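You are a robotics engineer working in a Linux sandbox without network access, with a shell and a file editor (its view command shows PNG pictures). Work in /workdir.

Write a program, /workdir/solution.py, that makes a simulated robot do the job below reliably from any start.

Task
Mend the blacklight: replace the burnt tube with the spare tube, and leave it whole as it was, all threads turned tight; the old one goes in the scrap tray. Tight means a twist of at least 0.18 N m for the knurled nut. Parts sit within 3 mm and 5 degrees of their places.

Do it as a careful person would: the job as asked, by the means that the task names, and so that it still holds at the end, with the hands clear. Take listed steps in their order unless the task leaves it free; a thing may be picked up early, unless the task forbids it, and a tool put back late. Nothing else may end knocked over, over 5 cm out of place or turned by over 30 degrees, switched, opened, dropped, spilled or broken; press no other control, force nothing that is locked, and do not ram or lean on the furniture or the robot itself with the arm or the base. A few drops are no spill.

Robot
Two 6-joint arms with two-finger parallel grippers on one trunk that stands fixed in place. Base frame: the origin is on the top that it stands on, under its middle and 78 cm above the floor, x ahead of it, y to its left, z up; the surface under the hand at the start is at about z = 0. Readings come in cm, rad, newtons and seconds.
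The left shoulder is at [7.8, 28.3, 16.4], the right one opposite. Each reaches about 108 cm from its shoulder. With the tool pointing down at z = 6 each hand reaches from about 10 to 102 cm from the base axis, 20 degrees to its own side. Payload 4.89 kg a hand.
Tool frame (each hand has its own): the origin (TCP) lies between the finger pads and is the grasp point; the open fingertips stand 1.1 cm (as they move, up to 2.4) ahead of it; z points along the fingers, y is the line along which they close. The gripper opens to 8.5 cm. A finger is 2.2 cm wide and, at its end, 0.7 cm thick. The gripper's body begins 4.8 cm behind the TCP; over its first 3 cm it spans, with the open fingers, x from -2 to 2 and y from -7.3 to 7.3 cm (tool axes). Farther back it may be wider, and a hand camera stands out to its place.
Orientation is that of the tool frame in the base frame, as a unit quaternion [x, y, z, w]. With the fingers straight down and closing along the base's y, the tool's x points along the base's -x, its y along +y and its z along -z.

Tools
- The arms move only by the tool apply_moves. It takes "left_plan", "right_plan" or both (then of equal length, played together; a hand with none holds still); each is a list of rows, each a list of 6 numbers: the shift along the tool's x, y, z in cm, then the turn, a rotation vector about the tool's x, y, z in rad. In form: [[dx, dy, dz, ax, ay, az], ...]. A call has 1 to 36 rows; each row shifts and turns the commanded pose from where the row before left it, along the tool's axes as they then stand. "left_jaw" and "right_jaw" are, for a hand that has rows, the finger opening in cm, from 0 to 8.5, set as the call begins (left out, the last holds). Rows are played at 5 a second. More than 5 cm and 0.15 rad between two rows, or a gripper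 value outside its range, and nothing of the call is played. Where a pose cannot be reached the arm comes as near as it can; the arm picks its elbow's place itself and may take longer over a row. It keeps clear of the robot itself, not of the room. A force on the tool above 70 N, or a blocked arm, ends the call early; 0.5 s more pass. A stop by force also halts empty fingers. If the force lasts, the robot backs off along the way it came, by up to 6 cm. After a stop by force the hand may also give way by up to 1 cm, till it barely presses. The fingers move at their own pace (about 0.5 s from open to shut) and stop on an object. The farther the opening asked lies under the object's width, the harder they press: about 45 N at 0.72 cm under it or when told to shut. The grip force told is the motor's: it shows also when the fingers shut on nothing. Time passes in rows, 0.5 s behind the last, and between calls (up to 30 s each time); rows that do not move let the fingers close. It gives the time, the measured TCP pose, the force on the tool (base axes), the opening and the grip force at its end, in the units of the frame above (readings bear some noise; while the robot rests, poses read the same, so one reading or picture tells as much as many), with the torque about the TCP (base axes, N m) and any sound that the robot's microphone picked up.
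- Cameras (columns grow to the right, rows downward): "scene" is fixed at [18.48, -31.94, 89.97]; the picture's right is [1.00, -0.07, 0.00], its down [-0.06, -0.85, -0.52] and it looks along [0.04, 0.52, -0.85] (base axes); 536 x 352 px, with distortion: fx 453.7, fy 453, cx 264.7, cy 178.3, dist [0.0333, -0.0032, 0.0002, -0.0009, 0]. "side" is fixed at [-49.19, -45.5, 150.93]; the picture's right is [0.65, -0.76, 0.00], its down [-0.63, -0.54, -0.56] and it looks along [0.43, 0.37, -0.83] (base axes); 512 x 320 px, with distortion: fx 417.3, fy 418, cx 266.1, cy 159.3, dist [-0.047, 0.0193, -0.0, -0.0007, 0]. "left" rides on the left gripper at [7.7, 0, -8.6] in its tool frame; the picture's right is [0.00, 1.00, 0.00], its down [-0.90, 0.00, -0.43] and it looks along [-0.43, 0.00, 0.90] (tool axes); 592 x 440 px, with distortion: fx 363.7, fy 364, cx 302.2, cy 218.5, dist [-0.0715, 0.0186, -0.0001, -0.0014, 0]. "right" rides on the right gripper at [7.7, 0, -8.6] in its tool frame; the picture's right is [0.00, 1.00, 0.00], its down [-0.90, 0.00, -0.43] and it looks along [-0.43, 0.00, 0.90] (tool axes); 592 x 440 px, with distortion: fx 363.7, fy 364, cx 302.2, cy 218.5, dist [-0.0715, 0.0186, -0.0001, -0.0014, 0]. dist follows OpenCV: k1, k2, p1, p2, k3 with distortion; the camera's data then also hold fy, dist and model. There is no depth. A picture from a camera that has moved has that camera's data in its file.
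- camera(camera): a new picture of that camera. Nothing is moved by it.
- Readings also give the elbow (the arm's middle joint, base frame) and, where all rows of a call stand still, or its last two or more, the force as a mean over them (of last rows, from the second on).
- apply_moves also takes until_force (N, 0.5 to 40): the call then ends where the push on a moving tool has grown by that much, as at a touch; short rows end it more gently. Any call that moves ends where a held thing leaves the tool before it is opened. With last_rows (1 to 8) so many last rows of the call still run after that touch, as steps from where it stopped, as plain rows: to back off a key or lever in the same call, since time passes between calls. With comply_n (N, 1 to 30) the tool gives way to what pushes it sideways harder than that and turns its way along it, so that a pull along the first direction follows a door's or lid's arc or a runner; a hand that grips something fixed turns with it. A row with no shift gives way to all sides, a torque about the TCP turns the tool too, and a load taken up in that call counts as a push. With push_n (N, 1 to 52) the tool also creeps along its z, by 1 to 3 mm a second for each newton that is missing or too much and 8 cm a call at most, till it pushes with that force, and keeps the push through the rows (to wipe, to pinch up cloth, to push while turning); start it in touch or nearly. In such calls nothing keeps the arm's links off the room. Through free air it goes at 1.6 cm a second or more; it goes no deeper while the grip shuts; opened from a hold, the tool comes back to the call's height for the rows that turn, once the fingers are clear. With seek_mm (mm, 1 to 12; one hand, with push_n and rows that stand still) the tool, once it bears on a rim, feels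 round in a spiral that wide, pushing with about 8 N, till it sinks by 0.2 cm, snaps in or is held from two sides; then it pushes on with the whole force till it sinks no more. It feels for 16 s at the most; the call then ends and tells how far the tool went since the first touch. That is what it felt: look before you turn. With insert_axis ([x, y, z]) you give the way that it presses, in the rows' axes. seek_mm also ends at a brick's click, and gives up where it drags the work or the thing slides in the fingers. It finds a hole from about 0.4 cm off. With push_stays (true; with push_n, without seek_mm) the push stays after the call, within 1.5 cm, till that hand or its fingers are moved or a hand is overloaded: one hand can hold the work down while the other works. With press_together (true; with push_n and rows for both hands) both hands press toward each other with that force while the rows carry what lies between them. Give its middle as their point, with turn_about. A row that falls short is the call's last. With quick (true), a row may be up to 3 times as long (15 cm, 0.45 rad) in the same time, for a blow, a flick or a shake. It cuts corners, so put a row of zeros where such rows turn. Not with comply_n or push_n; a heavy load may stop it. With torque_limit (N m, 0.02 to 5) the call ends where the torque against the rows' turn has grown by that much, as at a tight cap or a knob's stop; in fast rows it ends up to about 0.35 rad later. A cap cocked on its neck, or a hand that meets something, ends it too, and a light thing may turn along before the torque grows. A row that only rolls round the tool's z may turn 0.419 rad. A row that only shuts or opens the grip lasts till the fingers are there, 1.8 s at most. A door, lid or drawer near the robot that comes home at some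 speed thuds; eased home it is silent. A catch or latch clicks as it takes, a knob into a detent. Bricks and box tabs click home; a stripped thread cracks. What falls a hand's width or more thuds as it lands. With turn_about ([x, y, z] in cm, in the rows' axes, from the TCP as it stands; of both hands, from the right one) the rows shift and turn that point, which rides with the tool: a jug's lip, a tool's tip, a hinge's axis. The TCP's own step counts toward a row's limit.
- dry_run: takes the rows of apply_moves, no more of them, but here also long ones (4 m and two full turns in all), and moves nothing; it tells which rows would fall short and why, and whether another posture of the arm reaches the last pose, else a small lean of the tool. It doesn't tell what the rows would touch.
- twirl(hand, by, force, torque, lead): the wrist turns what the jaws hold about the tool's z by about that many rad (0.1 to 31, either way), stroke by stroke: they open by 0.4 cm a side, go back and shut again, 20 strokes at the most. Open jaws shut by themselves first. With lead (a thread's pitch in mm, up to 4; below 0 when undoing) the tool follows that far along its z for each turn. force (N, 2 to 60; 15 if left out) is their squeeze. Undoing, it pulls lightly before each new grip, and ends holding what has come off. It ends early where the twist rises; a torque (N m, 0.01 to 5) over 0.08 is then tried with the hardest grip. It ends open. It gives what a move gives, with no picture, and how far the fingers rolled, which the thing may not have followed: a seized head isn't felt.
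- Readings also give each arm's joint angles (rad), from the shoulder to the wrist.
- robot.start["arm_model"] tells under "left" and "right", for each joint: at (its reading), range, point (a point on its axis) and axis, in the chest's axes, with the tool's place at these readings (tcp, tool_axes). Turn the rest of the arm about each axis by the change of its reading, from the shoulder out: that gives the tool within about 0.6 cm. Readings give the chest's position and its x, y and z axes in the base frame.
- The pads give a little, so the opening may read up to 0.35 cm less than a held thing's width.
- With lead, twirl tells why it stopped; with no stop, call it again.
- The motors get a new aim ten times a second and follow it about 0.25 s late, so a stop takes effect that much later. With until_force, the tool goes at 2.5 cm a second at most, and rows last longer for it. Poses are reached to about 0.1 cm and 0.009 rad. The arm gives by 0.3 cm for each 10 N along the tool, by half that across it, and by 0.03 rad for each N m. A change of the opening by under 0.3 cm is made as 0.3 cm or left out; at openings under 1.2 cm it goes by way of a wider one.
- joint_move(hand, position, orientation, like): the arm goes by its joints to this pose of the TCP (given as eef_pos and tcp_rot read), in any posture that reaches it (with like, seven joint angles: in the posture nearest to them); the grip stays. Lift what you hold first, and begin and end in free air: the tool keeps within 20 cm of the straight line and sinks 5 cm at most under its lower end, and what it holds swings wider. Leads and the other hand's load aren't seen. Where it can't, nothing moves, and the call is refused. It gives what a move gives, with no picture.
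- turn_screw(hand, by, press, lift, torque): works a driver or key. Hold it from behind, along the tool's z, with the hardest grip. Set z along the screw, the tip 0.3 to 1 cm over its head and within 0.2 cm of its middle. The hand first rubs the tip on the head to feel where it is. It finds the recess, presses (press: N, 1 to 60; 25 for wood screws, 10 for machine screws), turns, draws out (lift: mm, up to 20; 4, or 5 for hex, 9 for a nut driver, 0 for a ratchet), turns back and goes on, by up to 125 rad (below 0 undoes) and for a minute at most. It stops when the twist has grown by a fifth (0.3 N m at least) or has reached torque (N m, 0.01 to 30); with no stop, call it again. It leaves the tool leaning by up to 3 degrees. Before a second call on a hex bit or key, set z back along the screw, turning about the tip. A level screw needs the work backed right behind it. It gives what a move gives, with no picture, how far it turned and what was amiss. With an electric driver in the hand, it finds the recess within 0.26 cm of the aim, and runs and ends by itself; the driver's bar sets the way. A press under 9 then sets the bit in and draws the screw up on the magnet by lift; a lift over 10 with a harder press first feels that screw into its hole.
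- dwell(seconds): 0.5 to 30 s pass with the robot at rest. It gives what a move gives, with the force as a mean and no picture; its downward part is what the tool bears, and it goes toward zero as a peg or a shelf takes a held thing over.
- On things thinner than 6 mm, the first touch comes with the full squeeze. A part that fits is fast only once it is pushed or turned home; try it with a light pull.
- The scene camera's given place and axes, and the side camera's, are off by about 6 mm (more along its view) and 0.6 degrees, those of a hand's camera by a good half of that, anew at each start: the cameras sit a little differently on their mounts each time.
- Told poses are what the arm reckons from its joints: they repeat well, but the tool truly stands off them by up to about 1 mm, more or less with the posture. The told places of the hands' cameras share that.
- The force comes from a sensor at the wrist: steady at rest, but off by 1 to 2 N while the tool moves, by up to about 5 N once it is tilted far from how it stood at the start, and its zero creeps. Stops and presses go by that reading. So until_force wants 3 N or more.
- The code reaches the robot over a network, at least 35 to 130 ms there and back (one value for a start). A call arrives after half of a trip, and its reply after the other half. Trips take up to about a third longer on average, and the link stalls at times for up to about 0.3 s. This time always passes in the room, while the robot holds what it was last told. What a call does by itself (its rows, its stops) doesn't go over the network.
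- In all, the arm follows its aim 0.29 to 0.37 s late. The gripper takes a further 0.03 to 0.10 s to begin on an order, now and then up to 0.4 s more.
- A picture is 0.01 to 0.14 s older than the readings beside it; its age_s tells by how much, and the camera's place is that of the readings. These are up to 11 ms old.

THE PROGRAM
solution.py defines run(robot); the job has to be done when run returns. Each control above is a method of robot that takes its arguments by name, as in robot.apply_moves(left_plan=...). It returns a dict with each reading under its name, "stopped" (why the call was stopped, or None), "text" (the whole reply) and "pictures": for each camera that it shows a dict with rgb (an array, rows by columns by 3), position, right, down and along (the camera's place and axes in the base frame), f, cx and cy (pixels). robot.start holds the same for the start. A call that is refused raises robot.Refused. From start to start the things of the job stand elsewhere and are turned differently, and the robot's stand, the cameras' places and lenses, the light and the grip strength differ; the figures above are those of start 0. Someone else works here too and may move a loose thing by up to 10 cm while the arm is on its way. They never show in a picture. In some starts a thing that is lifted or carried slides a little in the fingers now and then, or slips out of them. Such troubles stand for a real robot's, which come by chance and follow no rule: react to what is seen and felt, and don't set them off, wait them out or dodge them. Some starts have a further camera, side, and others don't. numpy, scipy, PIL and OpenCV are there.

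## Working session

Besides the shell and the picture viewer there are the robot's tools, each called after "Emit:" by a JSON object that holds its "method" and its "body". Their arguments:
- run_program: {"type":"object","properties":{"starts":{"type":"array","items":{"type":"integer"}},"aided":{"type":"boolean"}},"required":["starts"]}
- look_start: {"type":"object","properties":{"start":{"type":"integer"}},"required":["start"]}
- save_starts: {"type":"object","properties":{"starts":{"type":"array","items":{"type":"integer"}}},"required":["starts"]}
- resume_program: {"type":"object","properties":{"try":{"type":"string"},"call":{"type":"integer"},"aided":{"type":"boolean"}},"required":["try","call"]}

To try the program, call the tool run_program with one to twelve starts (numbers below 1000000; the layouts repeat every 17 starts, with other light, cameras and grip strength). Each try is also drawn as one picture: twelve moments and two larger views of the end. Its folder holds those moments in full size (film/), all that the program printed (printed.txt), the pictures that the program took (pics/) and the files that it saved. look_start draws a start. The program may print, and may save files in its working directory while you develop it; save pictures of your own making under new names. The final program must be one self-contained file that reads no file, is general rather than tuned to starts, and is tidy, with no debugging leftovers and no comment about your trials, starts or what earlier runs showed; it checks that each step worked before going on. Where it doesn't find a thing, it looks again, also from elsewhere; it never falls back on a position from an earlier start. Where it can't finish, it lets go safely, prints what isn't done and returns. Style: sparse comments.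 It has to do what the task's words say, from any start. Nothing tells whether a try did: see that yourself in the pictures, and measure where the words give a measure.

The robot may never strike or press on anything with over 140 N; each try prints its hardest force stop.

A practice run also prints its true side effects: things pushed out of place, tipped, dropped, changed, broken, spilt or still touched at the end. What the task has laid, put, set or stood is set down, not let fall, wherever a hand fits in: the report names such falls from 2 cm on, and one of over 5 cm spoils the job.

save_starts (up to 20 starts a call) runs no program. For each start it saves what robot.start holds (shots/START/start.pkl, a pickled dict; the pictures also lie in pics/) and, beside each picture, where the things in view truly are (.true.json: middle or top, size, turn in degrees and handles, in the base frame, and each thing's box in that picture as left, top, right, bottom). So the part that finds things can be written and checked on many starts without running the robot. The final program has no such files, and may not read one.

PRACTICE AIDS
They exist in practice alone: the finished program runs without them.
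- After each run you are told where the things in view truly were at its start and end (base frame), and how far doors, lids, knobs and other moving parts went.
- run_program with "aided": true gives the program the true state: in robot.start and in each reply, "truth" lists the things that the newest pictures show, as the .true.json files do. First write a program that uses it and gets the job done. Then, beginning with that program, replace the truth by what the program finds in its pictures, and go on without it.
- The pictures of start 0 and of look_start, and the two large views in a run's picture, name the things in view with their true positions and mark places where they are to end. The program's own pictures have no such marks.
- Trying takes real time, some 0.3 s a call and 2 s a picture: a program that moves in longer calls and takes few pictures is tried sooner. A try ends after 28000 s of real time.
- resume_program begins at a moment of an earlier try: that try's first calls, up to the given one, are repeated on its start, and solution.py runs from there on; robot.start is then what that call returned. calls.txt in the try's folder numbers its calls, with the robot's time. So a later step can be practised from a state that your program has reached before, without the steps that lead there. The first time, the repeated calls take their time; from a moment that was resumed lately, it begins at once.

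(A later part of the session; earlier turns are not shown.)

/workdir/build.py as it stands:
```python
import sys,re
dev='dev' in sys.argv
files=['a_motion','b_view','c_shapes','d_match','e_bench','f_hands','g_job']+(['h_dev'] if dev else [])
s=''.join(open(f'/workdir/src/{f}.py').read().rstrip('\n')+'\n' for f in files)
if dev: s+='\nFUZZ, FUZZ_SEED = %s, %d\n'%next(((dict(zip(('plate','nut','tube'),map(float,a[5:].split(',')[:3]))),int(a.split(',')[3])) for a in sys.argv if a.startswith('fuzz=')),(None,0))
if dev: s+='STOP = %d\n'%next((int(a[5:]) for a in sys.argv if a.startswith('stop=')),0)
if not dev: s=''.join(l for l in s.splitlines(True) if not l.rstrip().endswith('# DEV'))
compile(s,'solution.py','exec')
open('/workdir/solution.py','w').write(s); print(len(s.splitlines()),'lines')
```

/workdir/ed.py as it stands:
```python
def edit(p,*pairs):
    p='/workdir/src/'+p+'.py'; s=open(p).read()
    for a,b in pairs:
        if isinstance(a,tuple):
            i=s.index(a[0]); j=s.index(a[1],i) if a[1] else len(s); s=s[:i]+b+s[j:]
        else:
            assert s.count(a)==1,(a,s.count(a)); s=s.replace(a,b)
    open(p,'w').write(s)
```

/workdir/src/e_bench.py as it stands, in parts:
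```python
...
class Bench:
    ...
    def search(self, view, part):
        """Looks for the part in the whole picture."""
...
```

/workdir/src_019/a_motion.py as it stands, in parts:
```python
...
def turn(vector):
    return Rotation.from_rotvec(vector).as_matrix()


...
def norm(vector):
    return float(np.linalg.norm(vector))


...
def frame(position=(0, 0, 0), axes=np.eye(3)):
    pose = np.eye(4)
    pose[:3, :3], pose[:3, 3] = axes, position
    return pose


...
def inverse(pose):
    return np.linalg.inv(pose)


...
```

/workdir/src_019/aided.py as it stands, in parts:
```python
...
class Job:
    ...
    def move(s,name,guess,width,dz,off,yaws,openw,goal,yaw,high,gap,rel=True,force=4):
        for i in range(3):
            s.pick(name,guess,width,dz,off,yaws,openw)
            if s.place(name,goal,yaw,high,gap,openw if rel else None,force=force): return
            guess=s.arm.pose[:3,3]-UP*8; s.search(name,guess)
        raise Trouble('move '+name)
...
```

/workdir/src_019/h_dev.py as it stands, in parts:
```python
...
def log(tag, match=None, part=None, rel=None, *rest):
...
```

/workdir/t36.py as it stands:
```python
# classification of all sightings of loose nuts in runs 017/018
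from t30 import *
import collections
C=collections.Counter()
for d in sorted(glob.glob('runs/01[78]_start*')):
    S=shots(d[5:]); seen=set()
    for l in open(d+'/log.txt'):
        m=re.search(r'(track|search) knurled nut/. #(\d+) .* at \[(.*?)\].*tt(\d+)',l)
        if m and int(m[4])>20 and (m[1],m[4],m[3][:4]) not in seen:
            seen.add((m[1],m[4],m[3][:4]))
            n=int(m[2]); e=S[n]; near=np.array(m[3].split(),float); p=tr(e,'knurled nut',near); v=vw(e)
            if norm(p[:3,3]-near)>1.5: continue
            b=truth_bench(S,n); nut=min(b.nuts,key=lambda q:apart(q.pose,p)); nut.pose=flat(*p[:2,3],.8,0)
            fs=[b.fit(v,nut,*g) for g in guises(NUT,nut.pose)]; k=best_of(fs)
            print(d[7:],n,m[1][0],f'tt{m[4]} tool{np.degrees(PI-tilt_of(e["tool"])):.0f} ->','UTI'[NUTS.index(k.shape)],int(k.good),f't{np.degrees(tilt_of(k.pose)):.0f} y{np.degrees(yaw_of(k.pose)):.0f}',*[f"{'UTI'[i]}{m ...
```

View /workdir/v/a.png

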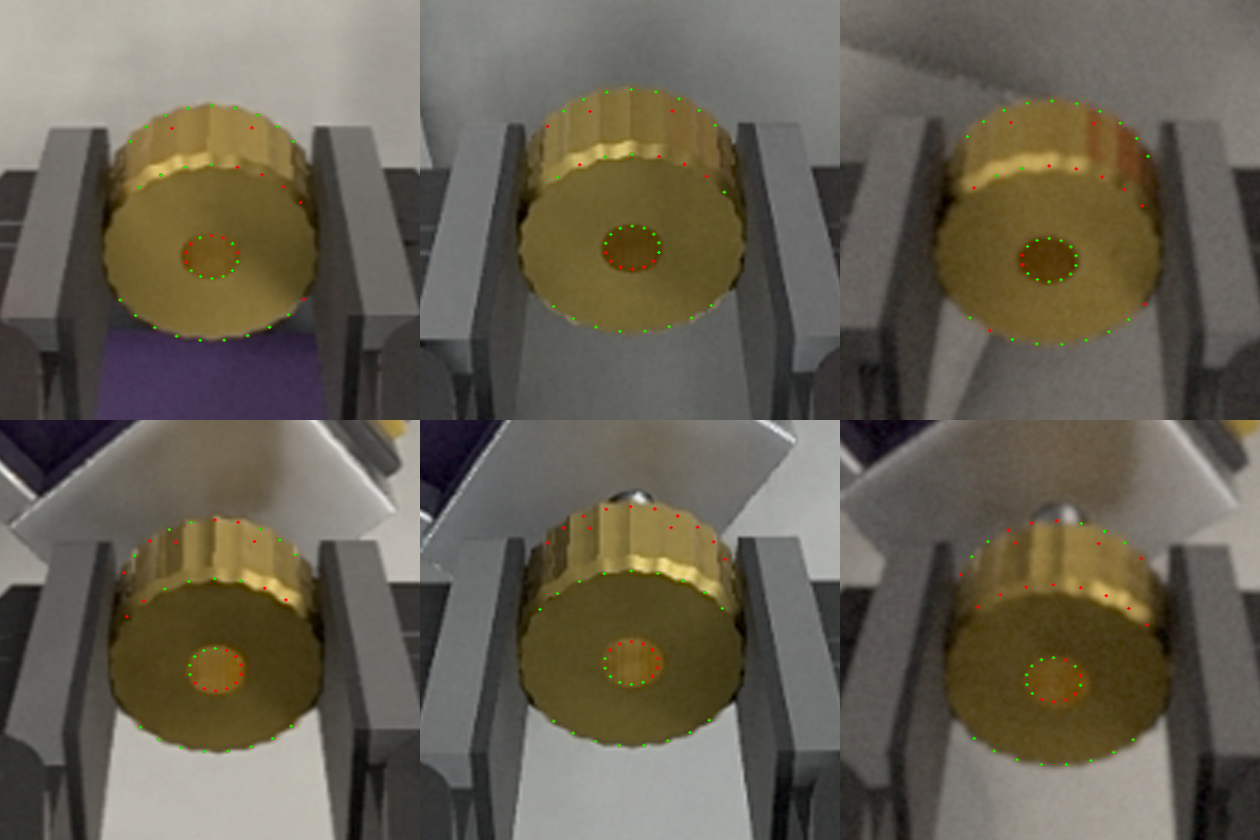

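```bash
cd /workdir && grep -B5 -A3 "#81 BAD" runs/019_start10/log.txt | cut -c1-150; grep -B2 "#81 BAD" runs/019_start0/log.txt | cut -c1-150;  grep -B2 "#75 BAD" runs/019_start3/log.txt | cut -c1-150
```

```text
 554.3 track knurled nut/U #80 ok e0.82 c0.97 s1.00 at [28.24 -3.28  0.8 ] y0.0 t0.0 ERR [0.04 0.02 0.  ] 0.0 tt0
 557.5    mv r [28.52 -3.2   5.61] y-71 e[ 0.22  0.06 -0.05] F[0.  1.  0.2] T[-0.13  0.03 -0.01] o3.56 g0.0  
 559.9    mv r [28.44 -3.19  2.66] y-71 e[ 0.16  0.07 -0.01] F[-0.1  0.7 -0.3] T[-0.08  0.02  0.02] o3.56 g0.1  
 561.5    mv r [28.44 -3.19  2.65] y-71 e[ 0.13  0.06 -0.02] F[-0.06  0.74 -0.26] T[-0.09  0.    0.  ] o2.52 g17.6  
 563.3    mv r [28.44 -3.19 11.31] y-71 e[ 0.1   0.04 -0.05] F[ 0.1  1.4 -1.3] T[-0.18  0.01  0.01] o2.52 g17.6  
 563.3 hold knurled nut/U #81 BAD e0.19 c0.97 s0.66 at [28.27 -3.27  9.45] y-71.9 t0.0 ERR [-0.13 -0.17 -0.05] -0.0 tt0 rel [0.02 0.08 1.9 ]
 567.6    mv r [13.13  5.89 11.33] y52 e[ 0.08 -0.02 -0.03] F[ 0.7  0.7 -0.6] T[-0.1   0.1  -0.01] o2.52 g17.5  
 567.6 hold knurled nut/U #82 ok e0.65 c0.97 s0.62 at [13.1   5.83  9.45] y51.7 t1.9 ERR [ 0.   -0.07 -0.05] -0.0 tt0 rel [-0.03  0.09  1.91]
 567.6 lamp blacklight #82 ok e0.99 c0.81 s0.48 at [13.19 14.9   0.  ] y-90.3 t0.0 ERR [0.09 0.   0.  ] -0.3 tt0
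 548.8    mv r [17.07  4.5   2.68] y-89 e[ 0.23 -0.02  0.  ] F[ 0.09 -0.25  0.58] T[0.04 0.03 0.02] o2.52 g18.7  
 550.1    mv r [17.05  4.48  6.69] y-89 e[ 0.17 -0.03  0.01] F[ 0.3 -0.1 -1. ] T[0.03 0.05 0.02] o2.52 g18.3  
 550.1 hold knurled nut/I #81 BAD e0.18 c0.97 s0.77 at [16.74  4.76  4.21] y-89.9 t29.2 ERR [-0.26  0.26 -0.59] -0.0 tt0 rel [-0.24  0.13  2.47]
 487.9    mv r [ 33.56 -15.28   2.64] y-90 e[ 0.09  0.12 -0.03] F[ 0.56 -0.11  0.81] T[0.03 0.09 0.01] o2.51 g19.3  
 489.3    mv r [ 33.61 -15.32   6.67] y-90 e[0.11 0.06 0.  ] F[ 0.3  0.2 -0.4] T[-0.01  0.03  0.  ] o2.51 g18.8  
 489.3 hold knurled nut/I #75 BAD e0.27 c0.85 s0.69 at [ 33.45 -15.44   5.05] y-89.9 t0.0 ERR [-0.15  0.06  0.25] -0.0 tt0 rel [0.05 0.04 1.62]
```

```bash
cd /workdir && awk '$1>=530 && $1<=555' runs/019_start10/log.txt | grep -v twist | cut -c1-140 | sed 's/  */ /g'
```

```text
 533.7 mv r [13.18 23.87 9.6 ] y120 e[ 0.13 0.02 -0.14] F[ 0.8 1.1 -0.6] T[-0.13 0.03 -0.12] o2.52 g17.3 STOP stopped in row 15 (righ
 535.8 mv r [13.17 23.88 9.61] y-153 e[ 0.09 0.02 -0.1 ] F[-0.3 0.6 -0.1] T[-0.08 -0.03 0.01] o3.56 g0.1 
 537.7 mv r [13.15 23.91 9.64] y-152 e[ 0.07 0.05 -0.07] F[-1.55 3.04 0.05] T[0. 0. 0.01] o2.52 g22.1 
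 538.9 mv r [13.15 23.91 9.64] y-155 e[ 0.07 0.05 -0.07] F[-1.6 4.5 -0.3] T[-0.13 0.08 0.13] o2.52 g22.3 
 540.1 mv r [13.15 23.91 9.64] y-158 e[ 0.07 0.05 -0.07] F[-1.8 3.4 0.1] T[0.19 0.11 0.16] o2.52 g22.4 
 541.4 mv r [13.15 23.91 9.64] y-161 e[ 0.07 0.05 -0.07] F[-1.8 4.8 -0.2] T[-0.22 0.09 0.19] o2.52 g22.8 
 542.6 mv r [13.16 23.91 9.63] y-163 e[ 0.08 0.05 -0.08] F[-2. 3.4 0. ] T[0.17 0.05 0.19] o2.52 g22.4 
 543.8 mv r [13.16 23.91 9.63] y-166 e[ 0.08 0.05 -0.08] F[-2.2 2.8 0.3] T[0.04 0. 0.27] o2.52 g22.1 
 545.1 mv r [13.16 23.91 9.63] y-169 e[ 0.08 0.05 -0.08] F[-1.8 3.2 0.9] T[-0.08 0.14 0.28] o2.52 g22.0 
 546.4 mv r [13.16 23.91 9.63] y-172 e[ 0.08 0.05 -0.08] F[-2.5 2.9 0.7] T[-0.2 0.04 0.31] o2.52 g22.4 
 547.6 mv r [13.16 23.91 9.62] y-174 e[ 0.08 0.05 -0.09] F[-2.8 3.3 0.9] T[-0.19 -0.05 0.37] o2.52 g22.7 
 548.8 mv r [13.21 23.87 9.61] y-176 e[ 0.11 0.01 -0.08] F[-0.69 1.42 -0.06] T[-0.12 0.01 0. ] o3.56 g0.0 
 550.5 mv r [13.2 23.86 15.62] y-176 e[ 0.08 0. -0.06] F[-0.1 1.2 -0.5] T[-0.16 0.01 -0.01] o3.56 g0.0 
 550.5 lamp blacklight #79 ok e0.87 c0.83 s0.90 at [13.14 14.87 0. ] y-90.3 t0.0 ERR [ 0.04 -0.03 0. ] -0.3 tt0
 550.5 seated? knurled nut/U #79 ok e0.79 c0.97 s1.00 at [13.16 23.86 7.96] y-90.3 t0.0 ERR [ 0.06 -0.04 0.06] -0.0 tt0 rel [ 0.02 -0.03 
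 550.5 STEP screw a nut on tight
 550.5 grasp knurled nut right 0.031 3.700 [ 0. -0. 1.87]
 554.3 mv r [28.56 -3.12 13.97] y-71 e[ 0.26 0.13 -0.02] F[ 0.17 0.27 -0.09] T[-0.24 -0.08 -0.01] o3.56 g0.1 
 554.3 track knurled nut/U #80 ok e0.82 c0.97 s1.00 at [28.24 -3.28 0.8 ] y0.0 t0.0 ERR [0.04 0.02 0. ] 0.0 tt0
```

```bash
cd /workdir && cat > e3.py <<'E'
from ed import edit
edit('a_motion',('''STILL = [0.0] * 6
''','''POSE_NOISE = np.diag(np.repeat([0.03, 0.004], 3) ** 2)
'''),
('''        self.aim = self.pose

''','''        self.aim, self.doubt = self.pose, POSE_NOISE

'''),
(('''                self.aim = self.nearest_on(part, pose)''','''    @staticmethod
    def nearest_on'''),'''                self.aim, self.doubt = self.nearest_on(part, pose), 9 * POSE_NOISE
                return False
            self.correct_aim(inverse(part[-1]) @ part[0], miss)
        return True

    def correct_aim(self, back, miss):
        """A Kalman filter for the commanded pose, which the robot does not tell. back undoes the last move."""
        axes = back[:3, :3]
        carried = np.block([[axes, np.cross(back[:3, 3], axes.T).T], [0 * axes, axes]])
        self.doubt = carried @ self.doubt @ carried.T + 0.03 * POSE_NOISE
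        if norm(self.force) < 2.5:
            gain = self.doubt @ np.linalg.inv(self.doubt + POSE_NOISE)
            change, self.doubt = gain @ miss, self.doubt - gain @ self.doubt
            self.aim = self.aim @ frame(change[:3], turn(change[3:]))

'''))
edit('f_hands',('[0.08, 0.04, 0.4, 0, 0.01, 0] if shape in NUTS else [0.4, 0.06, 0.35, 0.01, 0.04, 0.008]','[0.1, 0.07, 0.4, 0, 0.01, 0] if shape in NUTS else [0.4, 0.08, 0.35, 0.01, 0.04, 0.008]'))
E
python3 e3.py; grep -n STILL src/*.py | grep -v "aided\|exp1"; grep -h "stopped in row" runs/019_start4/log.txt | sed 's/.*stopped in row [0-9]*//' | sort | uniq -c | sort -rn | head -5; grep -rn "the commanded" runs/0*_start0/printed.txt | head -2 | cut -c1-400
```

```text
     14  (right hand): the force on the tool changed by as much as was asked; the 
      3  (right hand): the force on the tool changed by as much as was asked; the
      2  (right hand): the force on the too
      1  (right hand): the held thing left the tool; the commanded pose is now the
      1  (right hand): the force on the to
runs/010_start0/printed.txt:11:pull t=73.4 p=[18.   10.99 10.39] e=[ 0.01 -0.02 -0.  ] F=[-0.3 -0.5 -0.2] Tz=0.04 o=2.52 g=16.9 stopped in row 3 (right hand): the force on the tool changed by as much as was asked; the commanded pose now l
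runs/010_start0/printed.txt:17:down knurled nut t=90.8 p=[27.01  5.1   2.77] e=[-0.01  0.02  0.  ] F=[0.1 0.1 0.4] Tz=0.02 o=2.52 g=17.9 stopped in row 4 (right hand): the force on the tool changed by as much as was asked; the commanded pose now l
```

```bash
cd /workdir && sed -i 's/carried.T + 0.03 \* POSE_NOISE/carried.T + 0.01 * POSE_NOISE/' src/a_motion.py && cat > es.py <<'E'
import sys,re,glob,numpy as np
E=[]
for d in glob.glob(f'runs/{sys.argv[1]}_start*'):
    for l in open(d+'/log.txt'):
        m=re.search(r' mv r .* e\[([^]]*)\] F\[([^]]*)\]',l)
        if m and 'STOP' not in l and np.linalg.norm(np.array(m[2].split(),float))<2.5: E.append(np.array(m[1].split(),float))
E=np.array(E); print(len(E),E.std(0),np.percentile(np.linalg.norm(E[:,:2],axis=1),[50,90,99,100]))
E
python3 es.py 019; python3 t37.py | cut -c1-120 | head -20; python3 t36.py | tail -3
```

```text
2497 [0.03382235 0.02973846 0.05184899] [0.03       0.06324555 0.13459538 0.41012193]
0 0.0/5.4 0.0/6.0 0.0/6.6 0.4/1.9 | spare left 0.6 0.0/6.6 0.0/6.0 0.0/5.4
1 0.0/5.4 0.0/6.0 0.0/6.6 0.4/1.9 | spare right 0.1 0.0/6.6 0.0/6.0 0.0/5.4
2 0.0/5.4 0.0/6.0 0.0/6.6 0.4/1.9 | spare right 0.1 0.0/6.6 0.0/6.0 0.0/5.4
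3 0.0/5.4 0.0/6.0 0.0/6.6 0.4/1.9 | spare right 0.2 0.0/6.6 0.0/6.0 0.0/5.4
4 0.0/5.4 0.0/6.0 0.0/6.6 0.4/1.9 | spare right 0.1 0.0/6.6 0.2/5.5 0.3/5.4
5 0.0/5.4 0.0/6.0 0.0/6.6 0.4/1.9 | spare right 0.1 0.0/6.6 0.0/6.0 0.2/4.9
6 0.0/5.4 0.0/6.0 0.0/6.6 0.4/1.9 | spare right 0.5 0.0/6.6 0.0/6.0 0.0/5.4
7 0.0/5.4 0.0/6.0 0.0/6.6 0.4/1.9 | spare right 0.1 0.0/6.6 0.0/6.0 0.0/5.4
8 0.0/5.4 0.0/6.0 0.0/6.6 0.4/1.9 | spare right 0.0 0.0/6.6 0.0/6.0 0.0/5.4
9 0.0/5.4 0.0/6.0 0.0/6.6 0.4/1.9 | spare right 0.2 0.0/6.6 0.0/6.0 0.0/5.4
10 0.0/5.4 0.0/6.0 0.0/6.6 0.4/1.9 | spare right 0.0 0.0/6.6 0.0/6.0 0.0/5.4
11 0.0/5.4 0.0/6.0 0.0/6.6 0.4/1.9 | spare right 0.1 0.0/6.6 0.0/6.0 0.0/5.4
12 0.0/5.4 0.0/6.0 0.0/6.6 0.4/1.9 | spare right 0.1 0.0/6.6 0.0/6.0 0.0/5.4
13 0.0/5.4 0.0/6.0 0.0/6.6 0.4/1.9 | spare right 0.1 0.0/6.6 0.0/6.0 0.0/5.4
14 0.0/5.4 0.0/6.0 0.0/6.6 0.4/1.9 | spare right 0.2 0.0/6.6 0.0/6.0 0.0/5.4
15 0.0/5.4 0.0/6.0 0.0/6.6 0.4/1.9 | spare right 0.1 0.0/6.6 0.0/6.0 0.0/5.4
16 0.0/5.4 0.0/6.0 0.0/6.6 0.4/1.9 | spare right 0.2 0.0/6.6 0.0/6.0 0.0/5.4
8_start8 26 t tt47 tool17 -> T 1 t43 y96 U0.35 T0.71 I0.28
8_start8 28 s tt47 tool0 -> T 1 t43 y96 U0.61 T0.75 I0.42
8_start8 31 t tt47 tool23 -> T 1 t43 y85 U0.54 T0.72 I0.47
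```

```bash
cd /workdir && python3 build.py dev fuzz=0.25,0.2,0.3,5
```

```text
1977 lines
```

Emit:
{"method": "run_program", "body": {"starts": [12,13,14,15,16,0,2,4,6,8,9,10], "aided": true}}

```text
start 12: the program ran to its end; ended at 815 s after 328 calls; force stops 0; side effects: none; picture: runs/020_start12/film.png
truly, at the start (base frame, cm): tube guard middle [18.0, 0.0, 5.0], turned -90.0 degrees; filter pane middle [18.0, 0.0, 5.8], turned -90.0 degrees; lamp bezel middle [18.0, 0.0, 6.7], turned -90.0 degrees; spare tube middle [17.1, 25.2, 0.8], turned -42.0 degrees; knurled nut middle [18.0, 9.0, 7.9], turned -90.0 degrees; knurled nut middle [18.0, -9.0, 7.9], turned -90.0 degrees; scrap top [25.0, -29.0, 0.4], turned -90.0 degrees; leaflet middle [45.3, -0.3, 13.3], turned -84.0 degrees; scrap tray middle [25.0, -29.0, 1.3], turned -90.0 degrees
truly, at the end (base frame, cm): tube guard middle [18.2, -0.2, 5.0], turned -89.0 degrees; filter pane middle [26.3, 0.1, 0.9], turned -89.0 degrees; lamp bezel middle [30.3, 0.1, 0.4], turned -89.0 degrees; spare tube middle [17.1, 25.2, 0.8], turned -42.0 degrees; knurled nut middle [25.8, 14.9, 0.8], turned -33.0 degrees; knurled nut middle [33.4, -15.2, 0.8], turned 15.0 degrees; burnt tube middle [18.1, -0.2, 3.2], turned -90.0 degrees; scrap top [25.0, -29.0, 0.4], turned -90.0 degrees; leaflet middle [45.3, -0.3, 13.3], turned -84.0 degrees; blacklight housing middle [18.1, -0.2, 3.9], turned -90.0 degrees
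Stopped, because the filter pane could not be gripped. Not done: take the filter pane off; take the tube guard off; put the burnt tube in the scrap tray; fit the spare tube; put the tube guard back; put the filter pane back; put the lamp bezel back; screw a nut on tight; screw a nut on tight; check the result.

start 13: the simulator could not run this start; take another

start 14: the program ran to its end; ended at 543 s after 270 calls; force stops 0; side effects: none; picture: runs/020_start14/film.png
truly, at the start (base frame, cm): tube guard middle [18.0, 10.0, 5.0], turned -90.0 degrees; filter pane middle [18.0, 10.0, 5.8], turned -90.0 degrees; lamp bezel middle [18.0, 10.0, 6.7], turned -90.0 degrees; spare tube middle [25.8, 34.9, 1.3], turned -8.0 degrees; knurled nut middle [18.0, 19.0, 7.9], turned -90.0 degrees; knurled nut middle [18.0, 1.0, 7.9], turned -90.0 degrees; scrap top [25.0, -19.0, 0.4], turned -90.0 degrees; leaflet middle [44.5, 10.2, 13.3], turned -93.0 degrees
truly, at the end (base frame, cm): tube guard middle [17.9, 9.9, 5.0], turned -90.0 degrees; filter pane middle [30.7, 11.2, 1.1], turned -92.0 degrees; lamp bezel middle [33.4, 11.1, 0.4], turned -92.0 degrees; spare tube middle [25.8, 34.9, 1.3], turned -8.0 degrees; knurled nut middle [25.8, 24.8, 0.8], turned -43.0 degrees; knurled nut middle [16.2, -6.0, 0.8], turned -43.0 degrees; burnt tube middle [18.0, 9.9, 3.2], turned -90.0 degrees; scrap top [25.0, -19.0, 0.4], turned -90.0 degrees; leaflet middle [45.2, 10.2, 13.3], turned -92.0 degrees; blacklight housing middle [18.0, 9.9, 3.9], turned -90.0 degrees
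Stopped, because the filter pane could not be gripped. Not done: take the filter pane off; take the tube guard off; put the burnt tube in the scrap tray; fit the spare tube; put the tube guard back; put the filter pane back; put the lamp bezel back; screw a nut on tight; screw a nut on tight; check the result.

start 15: the program ran to its end; ended at 1318 s after 724 calls; force stops 0; side effects: none; picture: runs/020_start15/film.png
truly, at the start (base frame, cm): tube guard middle [18.0, -10.0, 5.0], turned -90.0 degrees; filter pane middle [18.0, -10.0, 5.8], turned -90.0 degrees; lamp bezel middle [18.0, -10.0, 6.7], turned -90.0 degrees; spare tube middle [10.7, 8.5, 0.8], turned 120.0 degrees; knurled nut middle [18.0, -1.0, 7.9], turned -90.0 degrees; knurled nut middle [18.0, -19.0, 7.9], turned -90.0 degrees; scrap top [25.0, -39.0, 0.4], turned -90.0 degrees; leaflet middle [42.2, -13.7, 13.3], turned -91.0 degrees; blacklight housing middle [18.0, -10.0, 3.9], turned -90.0 degrees
truly, at the end (base frame, cm): tube guard middle [18.0, -10.0, 5.0], turned -90.0 degrees; filter pane middle [18.0, -10.0, 5.8], turned -90.0 degrees; lamp bezel middle [18.0, -10.0, 6.7], turned 90.0 degrees; spare tube middle [18.0, -10.0, 3.2], turned -90.0 degrees; knurled nut middle [17.9, -1.0, 7.9], turned -39.0 degrees; knurled nut middle [24.0, -27.5, 1.3], turned -2.0 degrees; burnt tube middle [24.9, -39.0, 1.2], turned -88.0 degrees; scrap top [25.0, -39.1, 0.4], turned -90.0 degrees; leaflet middle [42.2, -13.7, 13.3], turned -91.0 degrees; blacklight housing middle [18.0, -10.0, 3.9], turned -90.0 degrees
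Stopped, because the knurled nut could not be gripped. Not done: screw a nut on tight; check the result.

start 16: the program ran to its end; ended at 1025 s after 545 calls; force stops 0; side effects: none; picture: runs/020_start16/film.png
truly, at the start (base frame, cm): tube guard middle [13.0, 0.0, 5.0], turned -90.0 degrees; filter pane middle [13.0, 0.0, 5.8], turned -90.0 degrees; lamp bezel middle [13.0, 0.0, 6.7], turned -90.0 degrees; spare tube middle [5.6, 19.5, 0.8], turned -3.0 degrees; knurled nut middle [13.0, 9.0, 7.9], turned -90.0 degrees; knurled nut middle [13.0, -9.0, 7.9], turned -90.0 degrees; scrap top [20.0, -29.0, 0.4], turned -90.0 degrees; leaflet middle [39.1, -3.8, 13.3], turned -86.0 degrees
truly, at the end (base frame, cm): tube guard middle [13.1, 0.0, 5.0], turned -90.0 degrees; filter pane middle [13.1, 0.0, 5.8], turned -90.0 degrees; lamp bezel middle [13.1, 0.0, 6.7], turned -90.0 degrees; spare tube middle [13.1, 0.0, 3.2], turned 90.0 degrees; knurled nut middle [13.1, 9.0, 7.9], turned -148.0 degrees; knurled nut middle [13.1, -9.0, 7.9], turned -7.0 degrees; burnt tube middle [20.4, -28.4, 1.2], turned -90.0 degrees; scrap top [20.0, -29.0, 0.4], turned -90.0 degrees; scrap tray middle [20.0, -29.0, 1.3], turned -90.0 degrees; leaflet middle [39.1, -3.8, 13.3], turned -86.0 degrees
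The blacklight is mended and the burnt tube lies in the scrap tray.

start 0: the program ran to its end; ended at 893 s after 478 calls; force stops 0; side effects: none; picture: runs/020_start0/film.png
truly, at the start (base frame, cm): tube guard middle [18.0, 20.0, 5.0], turned -90.0 degrees; filter pane middle [18.0, 20.0, 5.8], turned -90.0 degrees; lamp bezel middle [18.0, 20.0, 6.7], turned -90.0 degrees; spare tube middle [23.5, 55.5, 1.2], turned -169.0 degrees; knurled nut middle [18.0, 29.0, 7.9], turned -90.0 degrees; knurled nut middle [18.0, 11.0, 7.9], turned -90.0 degrees; scrap top [25.0, -9.0, 0.4], turned -90.0 degrees; leaflet middle [43.5, 17.7, 13.3], turned -95.0 degrees; blacklight housing middle [18.0, 20.0, 3.9], turned -90.0 degrees; tube cradle middle [17.1, 56.2, 1.1], turned -128.0 degrees; scrap tray middle [25.0, -9.0, 1.3], turned -90.0 degrees
truly, at the end (base frame, cm): tube guard middle [24.4, 12.1, 1.0], turned -90.0 degrees; filter pane middle [29.7, 20.0, 1.3], turned -90.0 degrees; lamp bezel middle [29.4, 19.9, 0.4], turned -90.0 degrees; spare tube middle [18.0, 20.0, 3.2], turned -90.0 degrees; knurled nut middle [26.1, 34.3, 0.8], turned -45.0 degrees; knurled nut middle [16.6, 4.4, 0.8], turned 16.0 degrees; burnt tube middle [25.1, -8.4, 1.2], turned -90.0 degrees; scrap top [25.0, -9.0, 0.4], turned -90.0 degrees; leaflet middle [43.5, 17.7, 13.3], turned -95.0 degrees; blacklight housing middle [18.0, 20.0, 3.9], turned -90.0 degrees
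Stopped, because the tube guard could not be gripped. Not done: put the tube guard back; put the filter pane back; put the lamp bezel back; screw a nut on tight; screw a nut on tight; check the result.

start 2: the program ran to its end; ended at 695 s after 359 calls; force stops 0; side effects: none; picture: runs/020_start2/film.png
truly, at the start (base frame, cm): tube guard middle [18.0, 5.0, 5.0], turned -90.0 degrees; filter pane middle [18.0, 5.0, 5.8], turned -90.0 degrees; lamp bezel middle [18.0, 5.0, 6.7], turned -90.0 degrees; spare tube middle [16.4, 29.8, 0.8], turned 141.0 degrees; knurled nut middle [18.0, 14.0, 7.9], turned -90.0 degrees; knurled nut middle [18.0, -4.0, 7.9], turned -90.0 degrees; scrap top [25.0, -24.0, 0.4], turned -90.0 degrees; leaflet middle [44.1, 11.7, 13.3], turned -90.0 degrees
truly, at the end (base frame, cm): tube guard middle [17.9, 5.0, 5.0], turned -90.0 degrees; filter pane middle [26.0, 5.0, 0.5], turned -90.0 degrees; lamp bezel middle [30.7, 4.8, 0.4], turned -90.0 degrees; spare tube middle [16.4, 29.8, 0.8], turned 141.0 degrees; knurled nut middle [25.9, 19.9, 0.8], turned -43.0 degrees; knurled nut middle [26.3, -9.3, 0.8], turned -66.0 degrees; burnt tube middle [17.9, 5.0, 3.2], turned -90.0 degrees; scrap top [25.0, -24.0, 0.4], turned -90.0 degrees; leaflet middle [44.1, 11.7, 13.3], turned -90.0 degrees; blacklight housing middle [17.9, 5.0, 3.9], turned -90.0 degrees
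Stopped, because the filter pane could not be gripped. Not done: take the filter pane off; take the tube guard off; put the burnt tube in the scrap tray; fit the spare tube; put the tube guard back; put the filter pane back; put the lamp bezel back; screw a nut on tight; screw a nut on tight; check the result.

start 4: the program ran to its end; ended at 1175 s after 602 calls; force stops 0; side effects: none; picture: runs/020_start4/film.png
truly, at the start (base frame, cm): tube guard middle [18.0, 0.0, 5.0], turned -90.0 degrees; filter pane middle [18.0, 0.0, 5.8], turned -90.0 degrees; lamp bezel middle [18.0, 0.0, 6.7], turned -90.0 degrees; spare tube middle [13.2, 21.4, 0.8], turned -125.0 degrees; knurled nut middle [18.0, 9.0, 7.9], turned -90.0 degrees; knurled nut middle [18.0, -9.0, 7.9], turned -90.0 degrees; scrap top [25.0, -29.0, 0.4], turned -90.0 degrees; leaflet middle [42.1, 9.7, 13.3], turned -94.0 degrees; tube cradle middle [26.0, 28.0, 1.1], turned -90.0 degrees; blacklight housing middle [18.0, 0.0, 3.9], turned -90.0 degrees
truly, at the end (base frame, cm): tube guard middle [18.0, 0.0, 5.0], turned -90.0 degrees; filter pane middle [17.9, 0.0, 5.8], turned -90.0 degrees; lamp bezel middle [17.9, 0.0, 6.7], turned -90.0 degrees; knurled nut middle [18.0, 9.0, 7.9], turned 132.0 degrees; knurled nut middle [17.9, -9.0, 7.9], turned -34.0 degrees; burnt tube middle [24.7, -29.0, 1.2], turned -90.0 degrees; scrap top [25.0, -29.0, 0.4], turned -90.0 degrees; tube cradle middle [26.0, 28.0, 1.1], turned -90.0 degrees; leaflet middle [42.7, 9.7, 13.3], turned -93.0 degrees
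Stopped, because the blacklight was not found. Not done: check the result.

start 6: the program ran to its end; ended at 754 s after 389 calls; force stops 0; side effects: none; picture: runs/020_start6/film.png
truly, at the start (base frame, cm): tube guard middle [13.0, 15.0, 5.0], turned -90.0 degrees; filter pane middle [13.0, 15.0, 5.8], turned -90.0 degrees; lamp bezel middle [13.0, 15.0, 6.7], turned -90.0 degrees; spare tube middle [25.7, 51.0, 0.8], turned -88.0 degrees; knurled nut middle [13.0, 24.0, 7.9], turned -90.0 degrees; knurled nut middle [13.0, 6.0, 7.9], turned -90.0 degrees; scrap top [20.0, -14.0, 0.4], turned -90.0 degrees
truly, at the end (base frame, cm): tube guard middle [19.3, 14.9, 1.0], turned -90.0 degrees; filter pane middle [24.6, 14.9, 1.3], turned -90.0 degrees; lamp bezel middle [24.4, 14.8, 0.4], turned -90.0 degrees; spare tube middle [25.7, 51.0, 0.8], turned -88.0 degrees; knurled nut middle [21.0, 29.3, 0.8], turned -12.0 degrees; knurled nut middle [21.0, 0.4, 0.8], turned -41.0 degrees; burnt tube middle [13.0, 14.9, 3.2], turned -90.0 degrees; scrap top [20.0, -14.0, 0.4], turned -90.0 degrees; leaflet middle [38.9, 10.2, 13.3], turned -84.0 degrees; blacklight housing middle [13.0, 14.9, 3.9], turned -90.0 degrees
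Stopped, because the tube guard could not be gripped. Not done: take the tube guard off; put the burnt tube in the scrap tray; fit the spare tube; put the tube guard back; put the filter pane back; put the lamp bezel back; screw a nut on tight; screw a nut on tight; check the result.

start 8: the program ran to its end; ended at 436 s after 448 calls; force stops 0; side effects: none; picture: runs/020_start8/film.png
truly, at the start (base frame, cm): tube guard middle [18.0, 15.0, 5.0], turned -90.0 degrees; filter pane middle [18.0, 15.0, 5.8], turned -90.0 degrees; lamp bezel middle [18.0, 15.0, 6.7], turned -90.0 degrees; spare tube middle [18.5, 43.0, 0.8], turned 81.0 degrees; knurled nut middle [18.0, 24.0, 7.9], turned -90.0 degrees; knurled nut middle [18.0, 6.0, 7.9], turned -90.0 degrees; scrap top [25.0, -14.0, 0.4], turned -90.0 degrees; leaflet middle [43.6, 15.2, 13.3], turned -93.0 degrees; scrap tray middle [25.0, -14.0, 1.3], turned -90.0 degrees; tube cradle middle [26.0, 43.0, 1.1], turned -90.0 degrees; blacklight housing middle [18.0, 15.0, 3.9], turned -90.0 degrees
truly, at the end (base frame, cm): tube guard middle [27.4, 14.9, 2.1], turned -89.0 degrees; filter pane middle [27.4, 14.9, 1.3], turned -90.0 degrees; lamp bezel middle [27.4, 14.8, 0.4], turned -90.0 degrees; spare tube middle [19.7, 43.1, 0.8], turned 83.0 degrees; knurled nut middle [25.4, 30.0, 0.8], turned -44.0 degrees; knurled nut middle [16.2, -0.8, 0.8], turned -44.0 degrees; burnt tube middle [25.0, -13.7, 1.2], turned -90.0 degrees; scrap top [25.0, -14.0, 0.4], turned -90.0 degrees; tube cradle middle [26.0, 43.0, 1.1], turned -90.0 degrees; blacklight housing middle [18.0, 14.9, 3.9], turned -90.0 degrees; leaflet middle [43.6, 15.2, 13.3], turned -93.0 degrees
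Stopped, because there is no room to set the spare tube down. Not done: fit the spare tube; put the tube guard back; put the filter pane back; put the lamp bezel back; screw a nut on tight; screw a nut on tight; check the result.

start 9: the program ran to its end; ended at 528 s after 279 calls; force stops 0; side effects: none; picture: runs/020_start9/film.png
truly, at the start (base frame, cm): tube guard middle [13.0, 5.0, 5.0], turned -90.0 degrees; filter pane middle [13.0, 5.0, 5.8], turned -90.0 degrees; lamp bezel middle [13.0, 5.0, 6.7], turned -90.0 degrees; spare tube middle [9.3, 29.6, 0.8], turned -13.0 degrees; knurled nut middle [13.0, 14.0, 7.9], turned -90.0 degrees; knurled nut middle [13.0, -4.0, 7.9], turned -90.0 degrees; scrap top [20.0, -24.0, 0.4], turned -90.0 degrees; leaflet middle [37.4, 7.4, 13.3], turned -93.0 degrees; tube cradle middle [21.0, 33.0, 1.1], turned -90.0 degrees
truly, at the end (base frame, cm): tube guard middle [13.1, 5.0, 5.0], turned -90.0 degrees; filter pane middle [22.0, 5.7, 1.2], turned -90.0 degrees; lamp bezel middle [24.6, 5.6, 0.4], turned -90.0 degrees; spare tube middle [9.3, 29.6, 0.8], turned -13.0 degrees; knurled nut middle [20.5, 20.0, 0.8], turned -43.0 degrees; knurled nut middle [11.4, -10.7, 0.8], turned -44.0 degrees; burnt tube middle [13.0, 5.0, 3.2], turned -90.0 degrees; scrap top [20.0, -24.0, 0.4], turned -90.0 degrees; leaflet middle [37.4, 7.4, 13.3], turned -93.0 degrees; blacklight housing middle [13.0, 5.0, 3.9], turned -90.0 degrees; scrap tray middle [20.0, -24.0, 1.3], turned -90.0 degrees; tube cradle middle [21.0, 33.0, 1.1], turned -90.0 degrees
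Stopped, because there is no room to set the filter pane down. Not done: take the filter pane off; take the tube guard off; put the burnt tube in the scrap tray; fit the spare tube; put the tube guard back; put the filter pane back; put the lamp bezel back; screw a nut on tight; screw a nut on tight; check the result.

start 10: the simulator could not run this start; take another
```

```bash
cd /workdir && cat > cl.sh <<'E'
#!/bin/bash
# cl.sh RUN START t0 t1 : compact log
awk -v a=$3 -v b=$4 '$1>=a && $1<=b' runs/$1_start$2/log.txt | grep -v " mv \| twist\| dry \|leaflet\|refresh knurled" | sed 's/knurled //; s/filter //; s/lamp bezel/bezel/; s/tube guard/guard/; s/  */ /g; s/\[ /[/g; s/ \]/]/g; s/ c[01]\.[0-9]* s[01]\.[0-9]*//' | awk '/search failed/{n++; next} {if(n) print "   (search failed x" n ")"; n=0; print substr($0,1,112)}'
E
chmod +x cl.sh; for s in 12 14 2 6 0 9; do t=$(grep "FUZZ DROP \(tube guard\|filter\|lamp\)\|SLIP" runs/020_start$s/log.txt | tail -1 | awk '{print $1-4}'); echo "== $s"; ./cl.sh 020 $s $t 9999 | head -17; done
```

```text
== 12
 492.8 SLIP
 496.0 search pane #39 ok e0.84 at [23.74 -0.51 1.31] y-89.8 t3.5 ERR [0.04 -0.11 0.01] 0.2 tt2
 496.0 refresh bezel #39 ok e0.83 at [27.77 -0.45 0.4] y-89.6 t0.0 ERR [-0.03 -0.05 0.] -0.6 tt0
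 496.0 NO GRASP pane
 515.8 track pane #41 ok e0.88 at [23.72 -0.5 1.18] y-89.9 t3.9 ERR [0.02 -0.1 -0.12] 0.1 tt2
 515.8 DRAG pane [2. 0.01 -0.]
 535.3 search pane #42 ok e0.84 at [25.21 -0.29 1.26] y90.5 t1.4 ERR [0.01 -0.09 -0.04] -0.5 tt1
 535.3 refresh bezel #42 ok e0.83 at [29.18 -0.24 0.4] y-89.3 t0.0 ERR [-0.02 -0.14 0.] -0.3 tt0
 535.3 NO GRASP pane
 554.9 track pane #44 ok e0.88 at [25.2 -0.29 1.14] y90.6 t1.6 ERR [-0. -0.09 -0.16] -0.4 tt1
 554.9 DRAG pane [2. 0.02 -0.]
 574.4 search pane #45 ok e0.81 at [26.23 0.01 0.8] y90.5 t11.3 ERR [-0.07 -0.09 -0.1] -0.5 tt11
 574.4 refresh bezel #45 ok e0.84 at [30.27 0.02 0.4] y-89.4 t0.0 ERR [-0.03 -0.08 0.] -0.4 tt0
 574.4 NO GRASP pane
 585.2 search pane #47 ok e0.83 at [26.23 0.04 0.78] y90.6 t11.6 ERR [-0.07 -0.06 -0.12] -0.4 tt11
 585.2 refresh bezel #47 ok e0.87 at [30.28 0.04 0.4] y-89.4 t0.0 ERR [-0.02 -0.06 0.] -0.4 tt0
 585.2 NO GRASP pane
== 14
 248.8 SLIP
 252.5 search pane #27 ok e0.75 at [24.77 9.5 1.26] y89.8 t1.9 ERR [-0.13 -0.1 -0.04] -0.2 tt1
 252.5 refresh bezel #27 ok e0.81 at [27.23 9.55 0.4] y-89.7 t0.0 ERR [-0.07 -0.05 0.] 0.3 tt0
 252.5 NO GRASP pane
 264.2 track pane #29 ok e0.82 at [24.83 9.48 1.18] y90.0 t2.3 ERR [-0.07 -0.12 -0.12] -0.0 tt1
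 264.2 DRAG pane [2. -0.01 -0.]
 282.0 search pane #30 ok e0.84 at [25.57 9.65 1.08] y90.6 t17.7 ERR [-0.03 -0.05 -0.12] 0.6 tt17
 282.0 refresh bezel #30 ok e0.83 at [27.99 9.64 0.4] y-89.0 t0.0 ERR [-0.11 -0.16 0.] 0.0 tt0
 282.0 NO GRASP pane
 292.1 track pane #32 ok e0.74 at [25.6 9.61 1.03] y90.2 t17.9 ERR [0. -0.09 -0.17] 0.2 tt17
 292.1 DRAG pane [2. 0.02 0.]
 309.7 search pane #33 ok e0.84 at [26.16 9.86 1.06] y90.8 t17.7 ERR [-0.04 -0.04 -0.14] -0.2 tt17
 309.7 refresh bezel #33 ok e0.83 at [28.66 9.91 0.4] y-89.0 t0.0 ERR [-0.04 -0.09 0.] -0.0 tt0
 309.7 NO GRASP pane
 320.0 track pane #35 ok e0.75 at [26.19 9.87 0.98] y90.6 t17.7 ERR [-0.01 -0.03 -0.22] -0.4 tt17
 320.0 DRAG pane [2. 0.03 0.]
 337.5 search pane #36 ok e0.83 at [26.73 10.11 0.99] y90.9 t17.5 ERR [-0.07 -0.09 -0.21] -0.1 tt17
== 2
 268.7 SLIP
 271.5 search pane #30 ok e0.89 at [23.32 4.88 1.12] y-90.1 t18.3 ERR [-0.08 -0.02 -0.08] -0.1 tt17
 271.5 refresh bezel #30 ok e0.84 at [28.06 4.77 0.4] y-90.1 t0.0 ERR [-0.04 -0.03 0.] -0.1 tt0
 271.5 NO GRASP pane
 281.2 track pane #32 ok e0.82 at [23.32 4.82 1.32] y-89.8 t18.3 ERR [-0.08 -0.08 0.12] 0.2 tt17
 281.2 DRAG pane [3. -0.01 0.]
 298.3 search pane #33 ok e0.83 at [25.96 4.98 0.45] y-90.0 t0.0 ERR [-0.04 -0.02 -0.05] -0.0 tt0
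 298.3 refresh bezel #33 ok e0.85 at [30.65 4.77 0.4] y-90.1 t0.0 ERR [-0.05 -0.03 0.] -0.1 tt0
 298.3 NO GRASP pane
 308.1 search pane #35 ok e0.82 at [25.96 4.98 0.45] y90.1 t0.0 ERR [-0.04 -0.02 -0.05] 0.1 tt0
 308.1 refresh bezel #35 ok e0.86 at [30.66 4.78 0.4] y-90.1 t0.0 ERR [-0.04 -0.02 0.] -0.1 tt0
 308.1 NO GRASP pane
 315.5 search pane #37 ok e0.81 at [25.94 4.99 0.45] y90.1 t0.0 ERR [-0.06 -0.01 -0.05] 0.1 tt0
 315.5 refresh bezel #37 ok e0.86 at [30.65 4.79 0.4] y-90.1 t0.0 ERR [-0.05 -0.01 0.] -0.1 tt0
 315.5 NO GRASP pane
 323.1 search pane #39 ok e0.79 at [25.95 4.98 0.45] y90.0 t0.0 ERR [-0.05 -0.02 -0.05] 0.0 tt0
 323.1 refresh bezel #39 ok e0.85 at [30.65 4.77 0.4] y-90.2 t0.0 ERR [-0.05 -0.03 0.] -0.2 tt0
== 6
 415.4 SLIP
 418.0 search guard #50 ok e0.70 at [17.94 14.83 2.45] y-89.8 t52.0 ERR [-0.26 0.03 0.15] 0.2 tt45
 418.0 refresh pane #50 ok e0.90 at [22.7 14.85 1.25] y-90.1 t0.0 ERR [-0. -0.05 -0.05] -0.1 tt0
 418.0 NO GRASP guard
 430.0 track guard #52 ok e0.72 at [18.06 14.77 2.27] y-90.2 t47.7 ERR [-0.14 -0.03 -0.03] -0.2 tt45
 430.0 DRAG guard [2.27 0.01 0.]
 446.7 search guard #53 ok e0.65 at [19.2 14.82 0.96] y-90.5 t21.5 ERR [-0.1 -0.08 -0.04] -0.5 tt12
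 446.7 refresh pane #53 ok e0.89 at [24.54 14.85 1.25] y-90.1 t0.0 ERR [-0.06 -0.05 -0.05] -0.1 tt0
 446.7 NO GRASP guard
 455.4 search guard #55 ok e0.68 at [19.18 14.81 0.91] y-90.4 t19.0 ERR [-0.12 -0.09 -0.09] -0.4 tt12
 455.4 refresh pane #55 ok e0.88 at [24.54 14.82 1.25] y-90.0 t0.0 ERR [-0.06 -0.08 -0.05] -0.0 tt0
 455.4 NO GRASP guard
 462.3 search guard #57 ok e0.64 at [19.2 14.82 0.97] y-90.4 t18.9 ERR [-0.1 -0.08 -0.03] -0.4 tt12
 462.3 refresh pane #57 ok e0.88 at [24.54 14.85 1.25] y-90.0 t0.0 ERR [-0.06 -0.05 -0.05] -0.0 tt0
 462.3 NO GRASP guard
 469.1 search guard #59 ok e0.67 at [19.21 14.85 0.95] y-90.4 t18.9 ERR [-0.09 -0.05 -0.05] -0.4 tt12
 469.1 refresh pane #59 ok e0.88 at [24.56 14.88 1.25] y-90.1 t0.0 ERR [-0.04 -0.02 -0.05] -0.1 tt0
== 0
 476.9 hold guard #63 ok e0.70 at [27.78 19.96 4.32] y-90.1 t0.2 ERR [-0.02 0.06 -0.08] -0.1 tt0 rel [-2.96 0.01
 476.9 FUZZ DROP guard [21.64 20.02 9.12] 6.146 9.663
 480.8 SLIP
 483.3 search guard #64 ok e0.73 at [23.13 20.19 2.32] y-90.2 t50.3 ERR [-0.07 0.09 0.12] -0.2 tt44
 483.3 refresh pane #64 ok e0.93 at [27.88 19.96 1.25] y-90.1 t0.0 ERR [0.08 0.06 -0.05] -0.1 tt0
 483.3 NO GRASP guard
 495.3 track guard #66 ok e0.74 at [23.22 20.2 2.36] y-90.1 t46.7 ERR [0.02 0.1 0.16] -0.1 tt44
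 495.3 DRAG guard [2.21 -0.01 0.]
 513.7 search guard #67 ok e0.68 at [24.31 20.32 0.95] y-89.9 t19.6 ERR [0.01 0.02 -0.05] 0.1 tt12
 513.7 refresh pane #67 ok e0.93 at [29.63 20. 1.25] y-90.0 t0.0 ERR [0.03 -0. -0.05] -0.0 tt0
 513.7 NO GRASP guard
 529.2 search guard #69 ok e0.73 at [24.31 20.26 0.92] y-90.3 t18.0 ERR [0.01 -0.04 -0.08] -0.3 tt12
 529.2 refresh pane #69 ok e0.93 at [29.64 20. 1.25] y-90.0 t0.0 ERR [0.04 -0. -0.05] -0.0 tt0
 529.2 NO GRASP guard
 539.5 search guard #71 ok e0.71 at [24.33 20.28 0.96] y-90.4 t18.9 ERR [0.03 -0.02 -0.04] -0.4 tt12
 539.5 refresh pane #71 ok e0.94 at [29.65 20.01 1.25] y-90.1 t0.0 ERR [0.05 0.01 -0.05] -0.1 tt0
 539.5 NO GRASP guard
== 9
 241.8 SLIP
 244.5 search pane #27 ok e0.80 at [19.89 4.7 1.19] y-91.3 t1.6 ERR [0.09 0. -0.11] -0.3 tt1
 244.5 refresh bezel #27 ok e0.82 at [22.57 4.79 0.4] y-90.5 t0.0 ERR [0.07 -0.01 0.] -0.5 tt0
 244.5 NO GRASP pane
 256.8 track pane #29 ok e0.82 at [19.86 4.7 1.19] y-91.0 t3.2 ERR [0.06 0. -0.11] 0.0 tt1
 256.8 DRAG pane [2. -0.04 0.]
 274.0 search pane #30 ok e0.74 at [20.51 4.9 1.] y-91.1 t12.1 ERR [0.01 -0.1 -0.1] -1.1 tt16
 274.0 refresh bezel #30 ok e0.83 at [23.3 5.02 0.4] y-90.7 t0.0 ERR [0.1 -0.08 0.] -0.7 tt0
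 274.0 NO GRASP pane
 283.9 track pane #32 ok e0.74 at [20.65 4.92 0.95] y-90.6 t12.4 ERR [0.15 -0.08 -0.15] -0.6 tt16
 283.9 DRAG pane [2. -0.04 0.]
 300.4 search pane #33 ok e0.79 at [21.07 5.2 1.01] y-90.6 t18.1 ERR [0.07 0. -0.19] -0.6 tt17
 300.4 refresh bezel #33 ok e0.82 at [23.57 5.15 0.4] y-90.7 t0.0 ERR [0.07 -0.05 0.] -0.7 tt0
 300.4 NO GRASP pane
 310.0 track pane #35 ok e0.74 at [21.1 5.14 1.1] y-90.6 t15.5 ERR [0.1 -0.06 -0.1] -0.6 tt17
 310.0 DRAG pane [2. -0.02 0.]
 327.4 search pane #36 ok e0.78 at [21.62 5.51 0.98] y-90.5 t17.9 ERR [0.12 0.01 -0.22] 0.5 tt17
```

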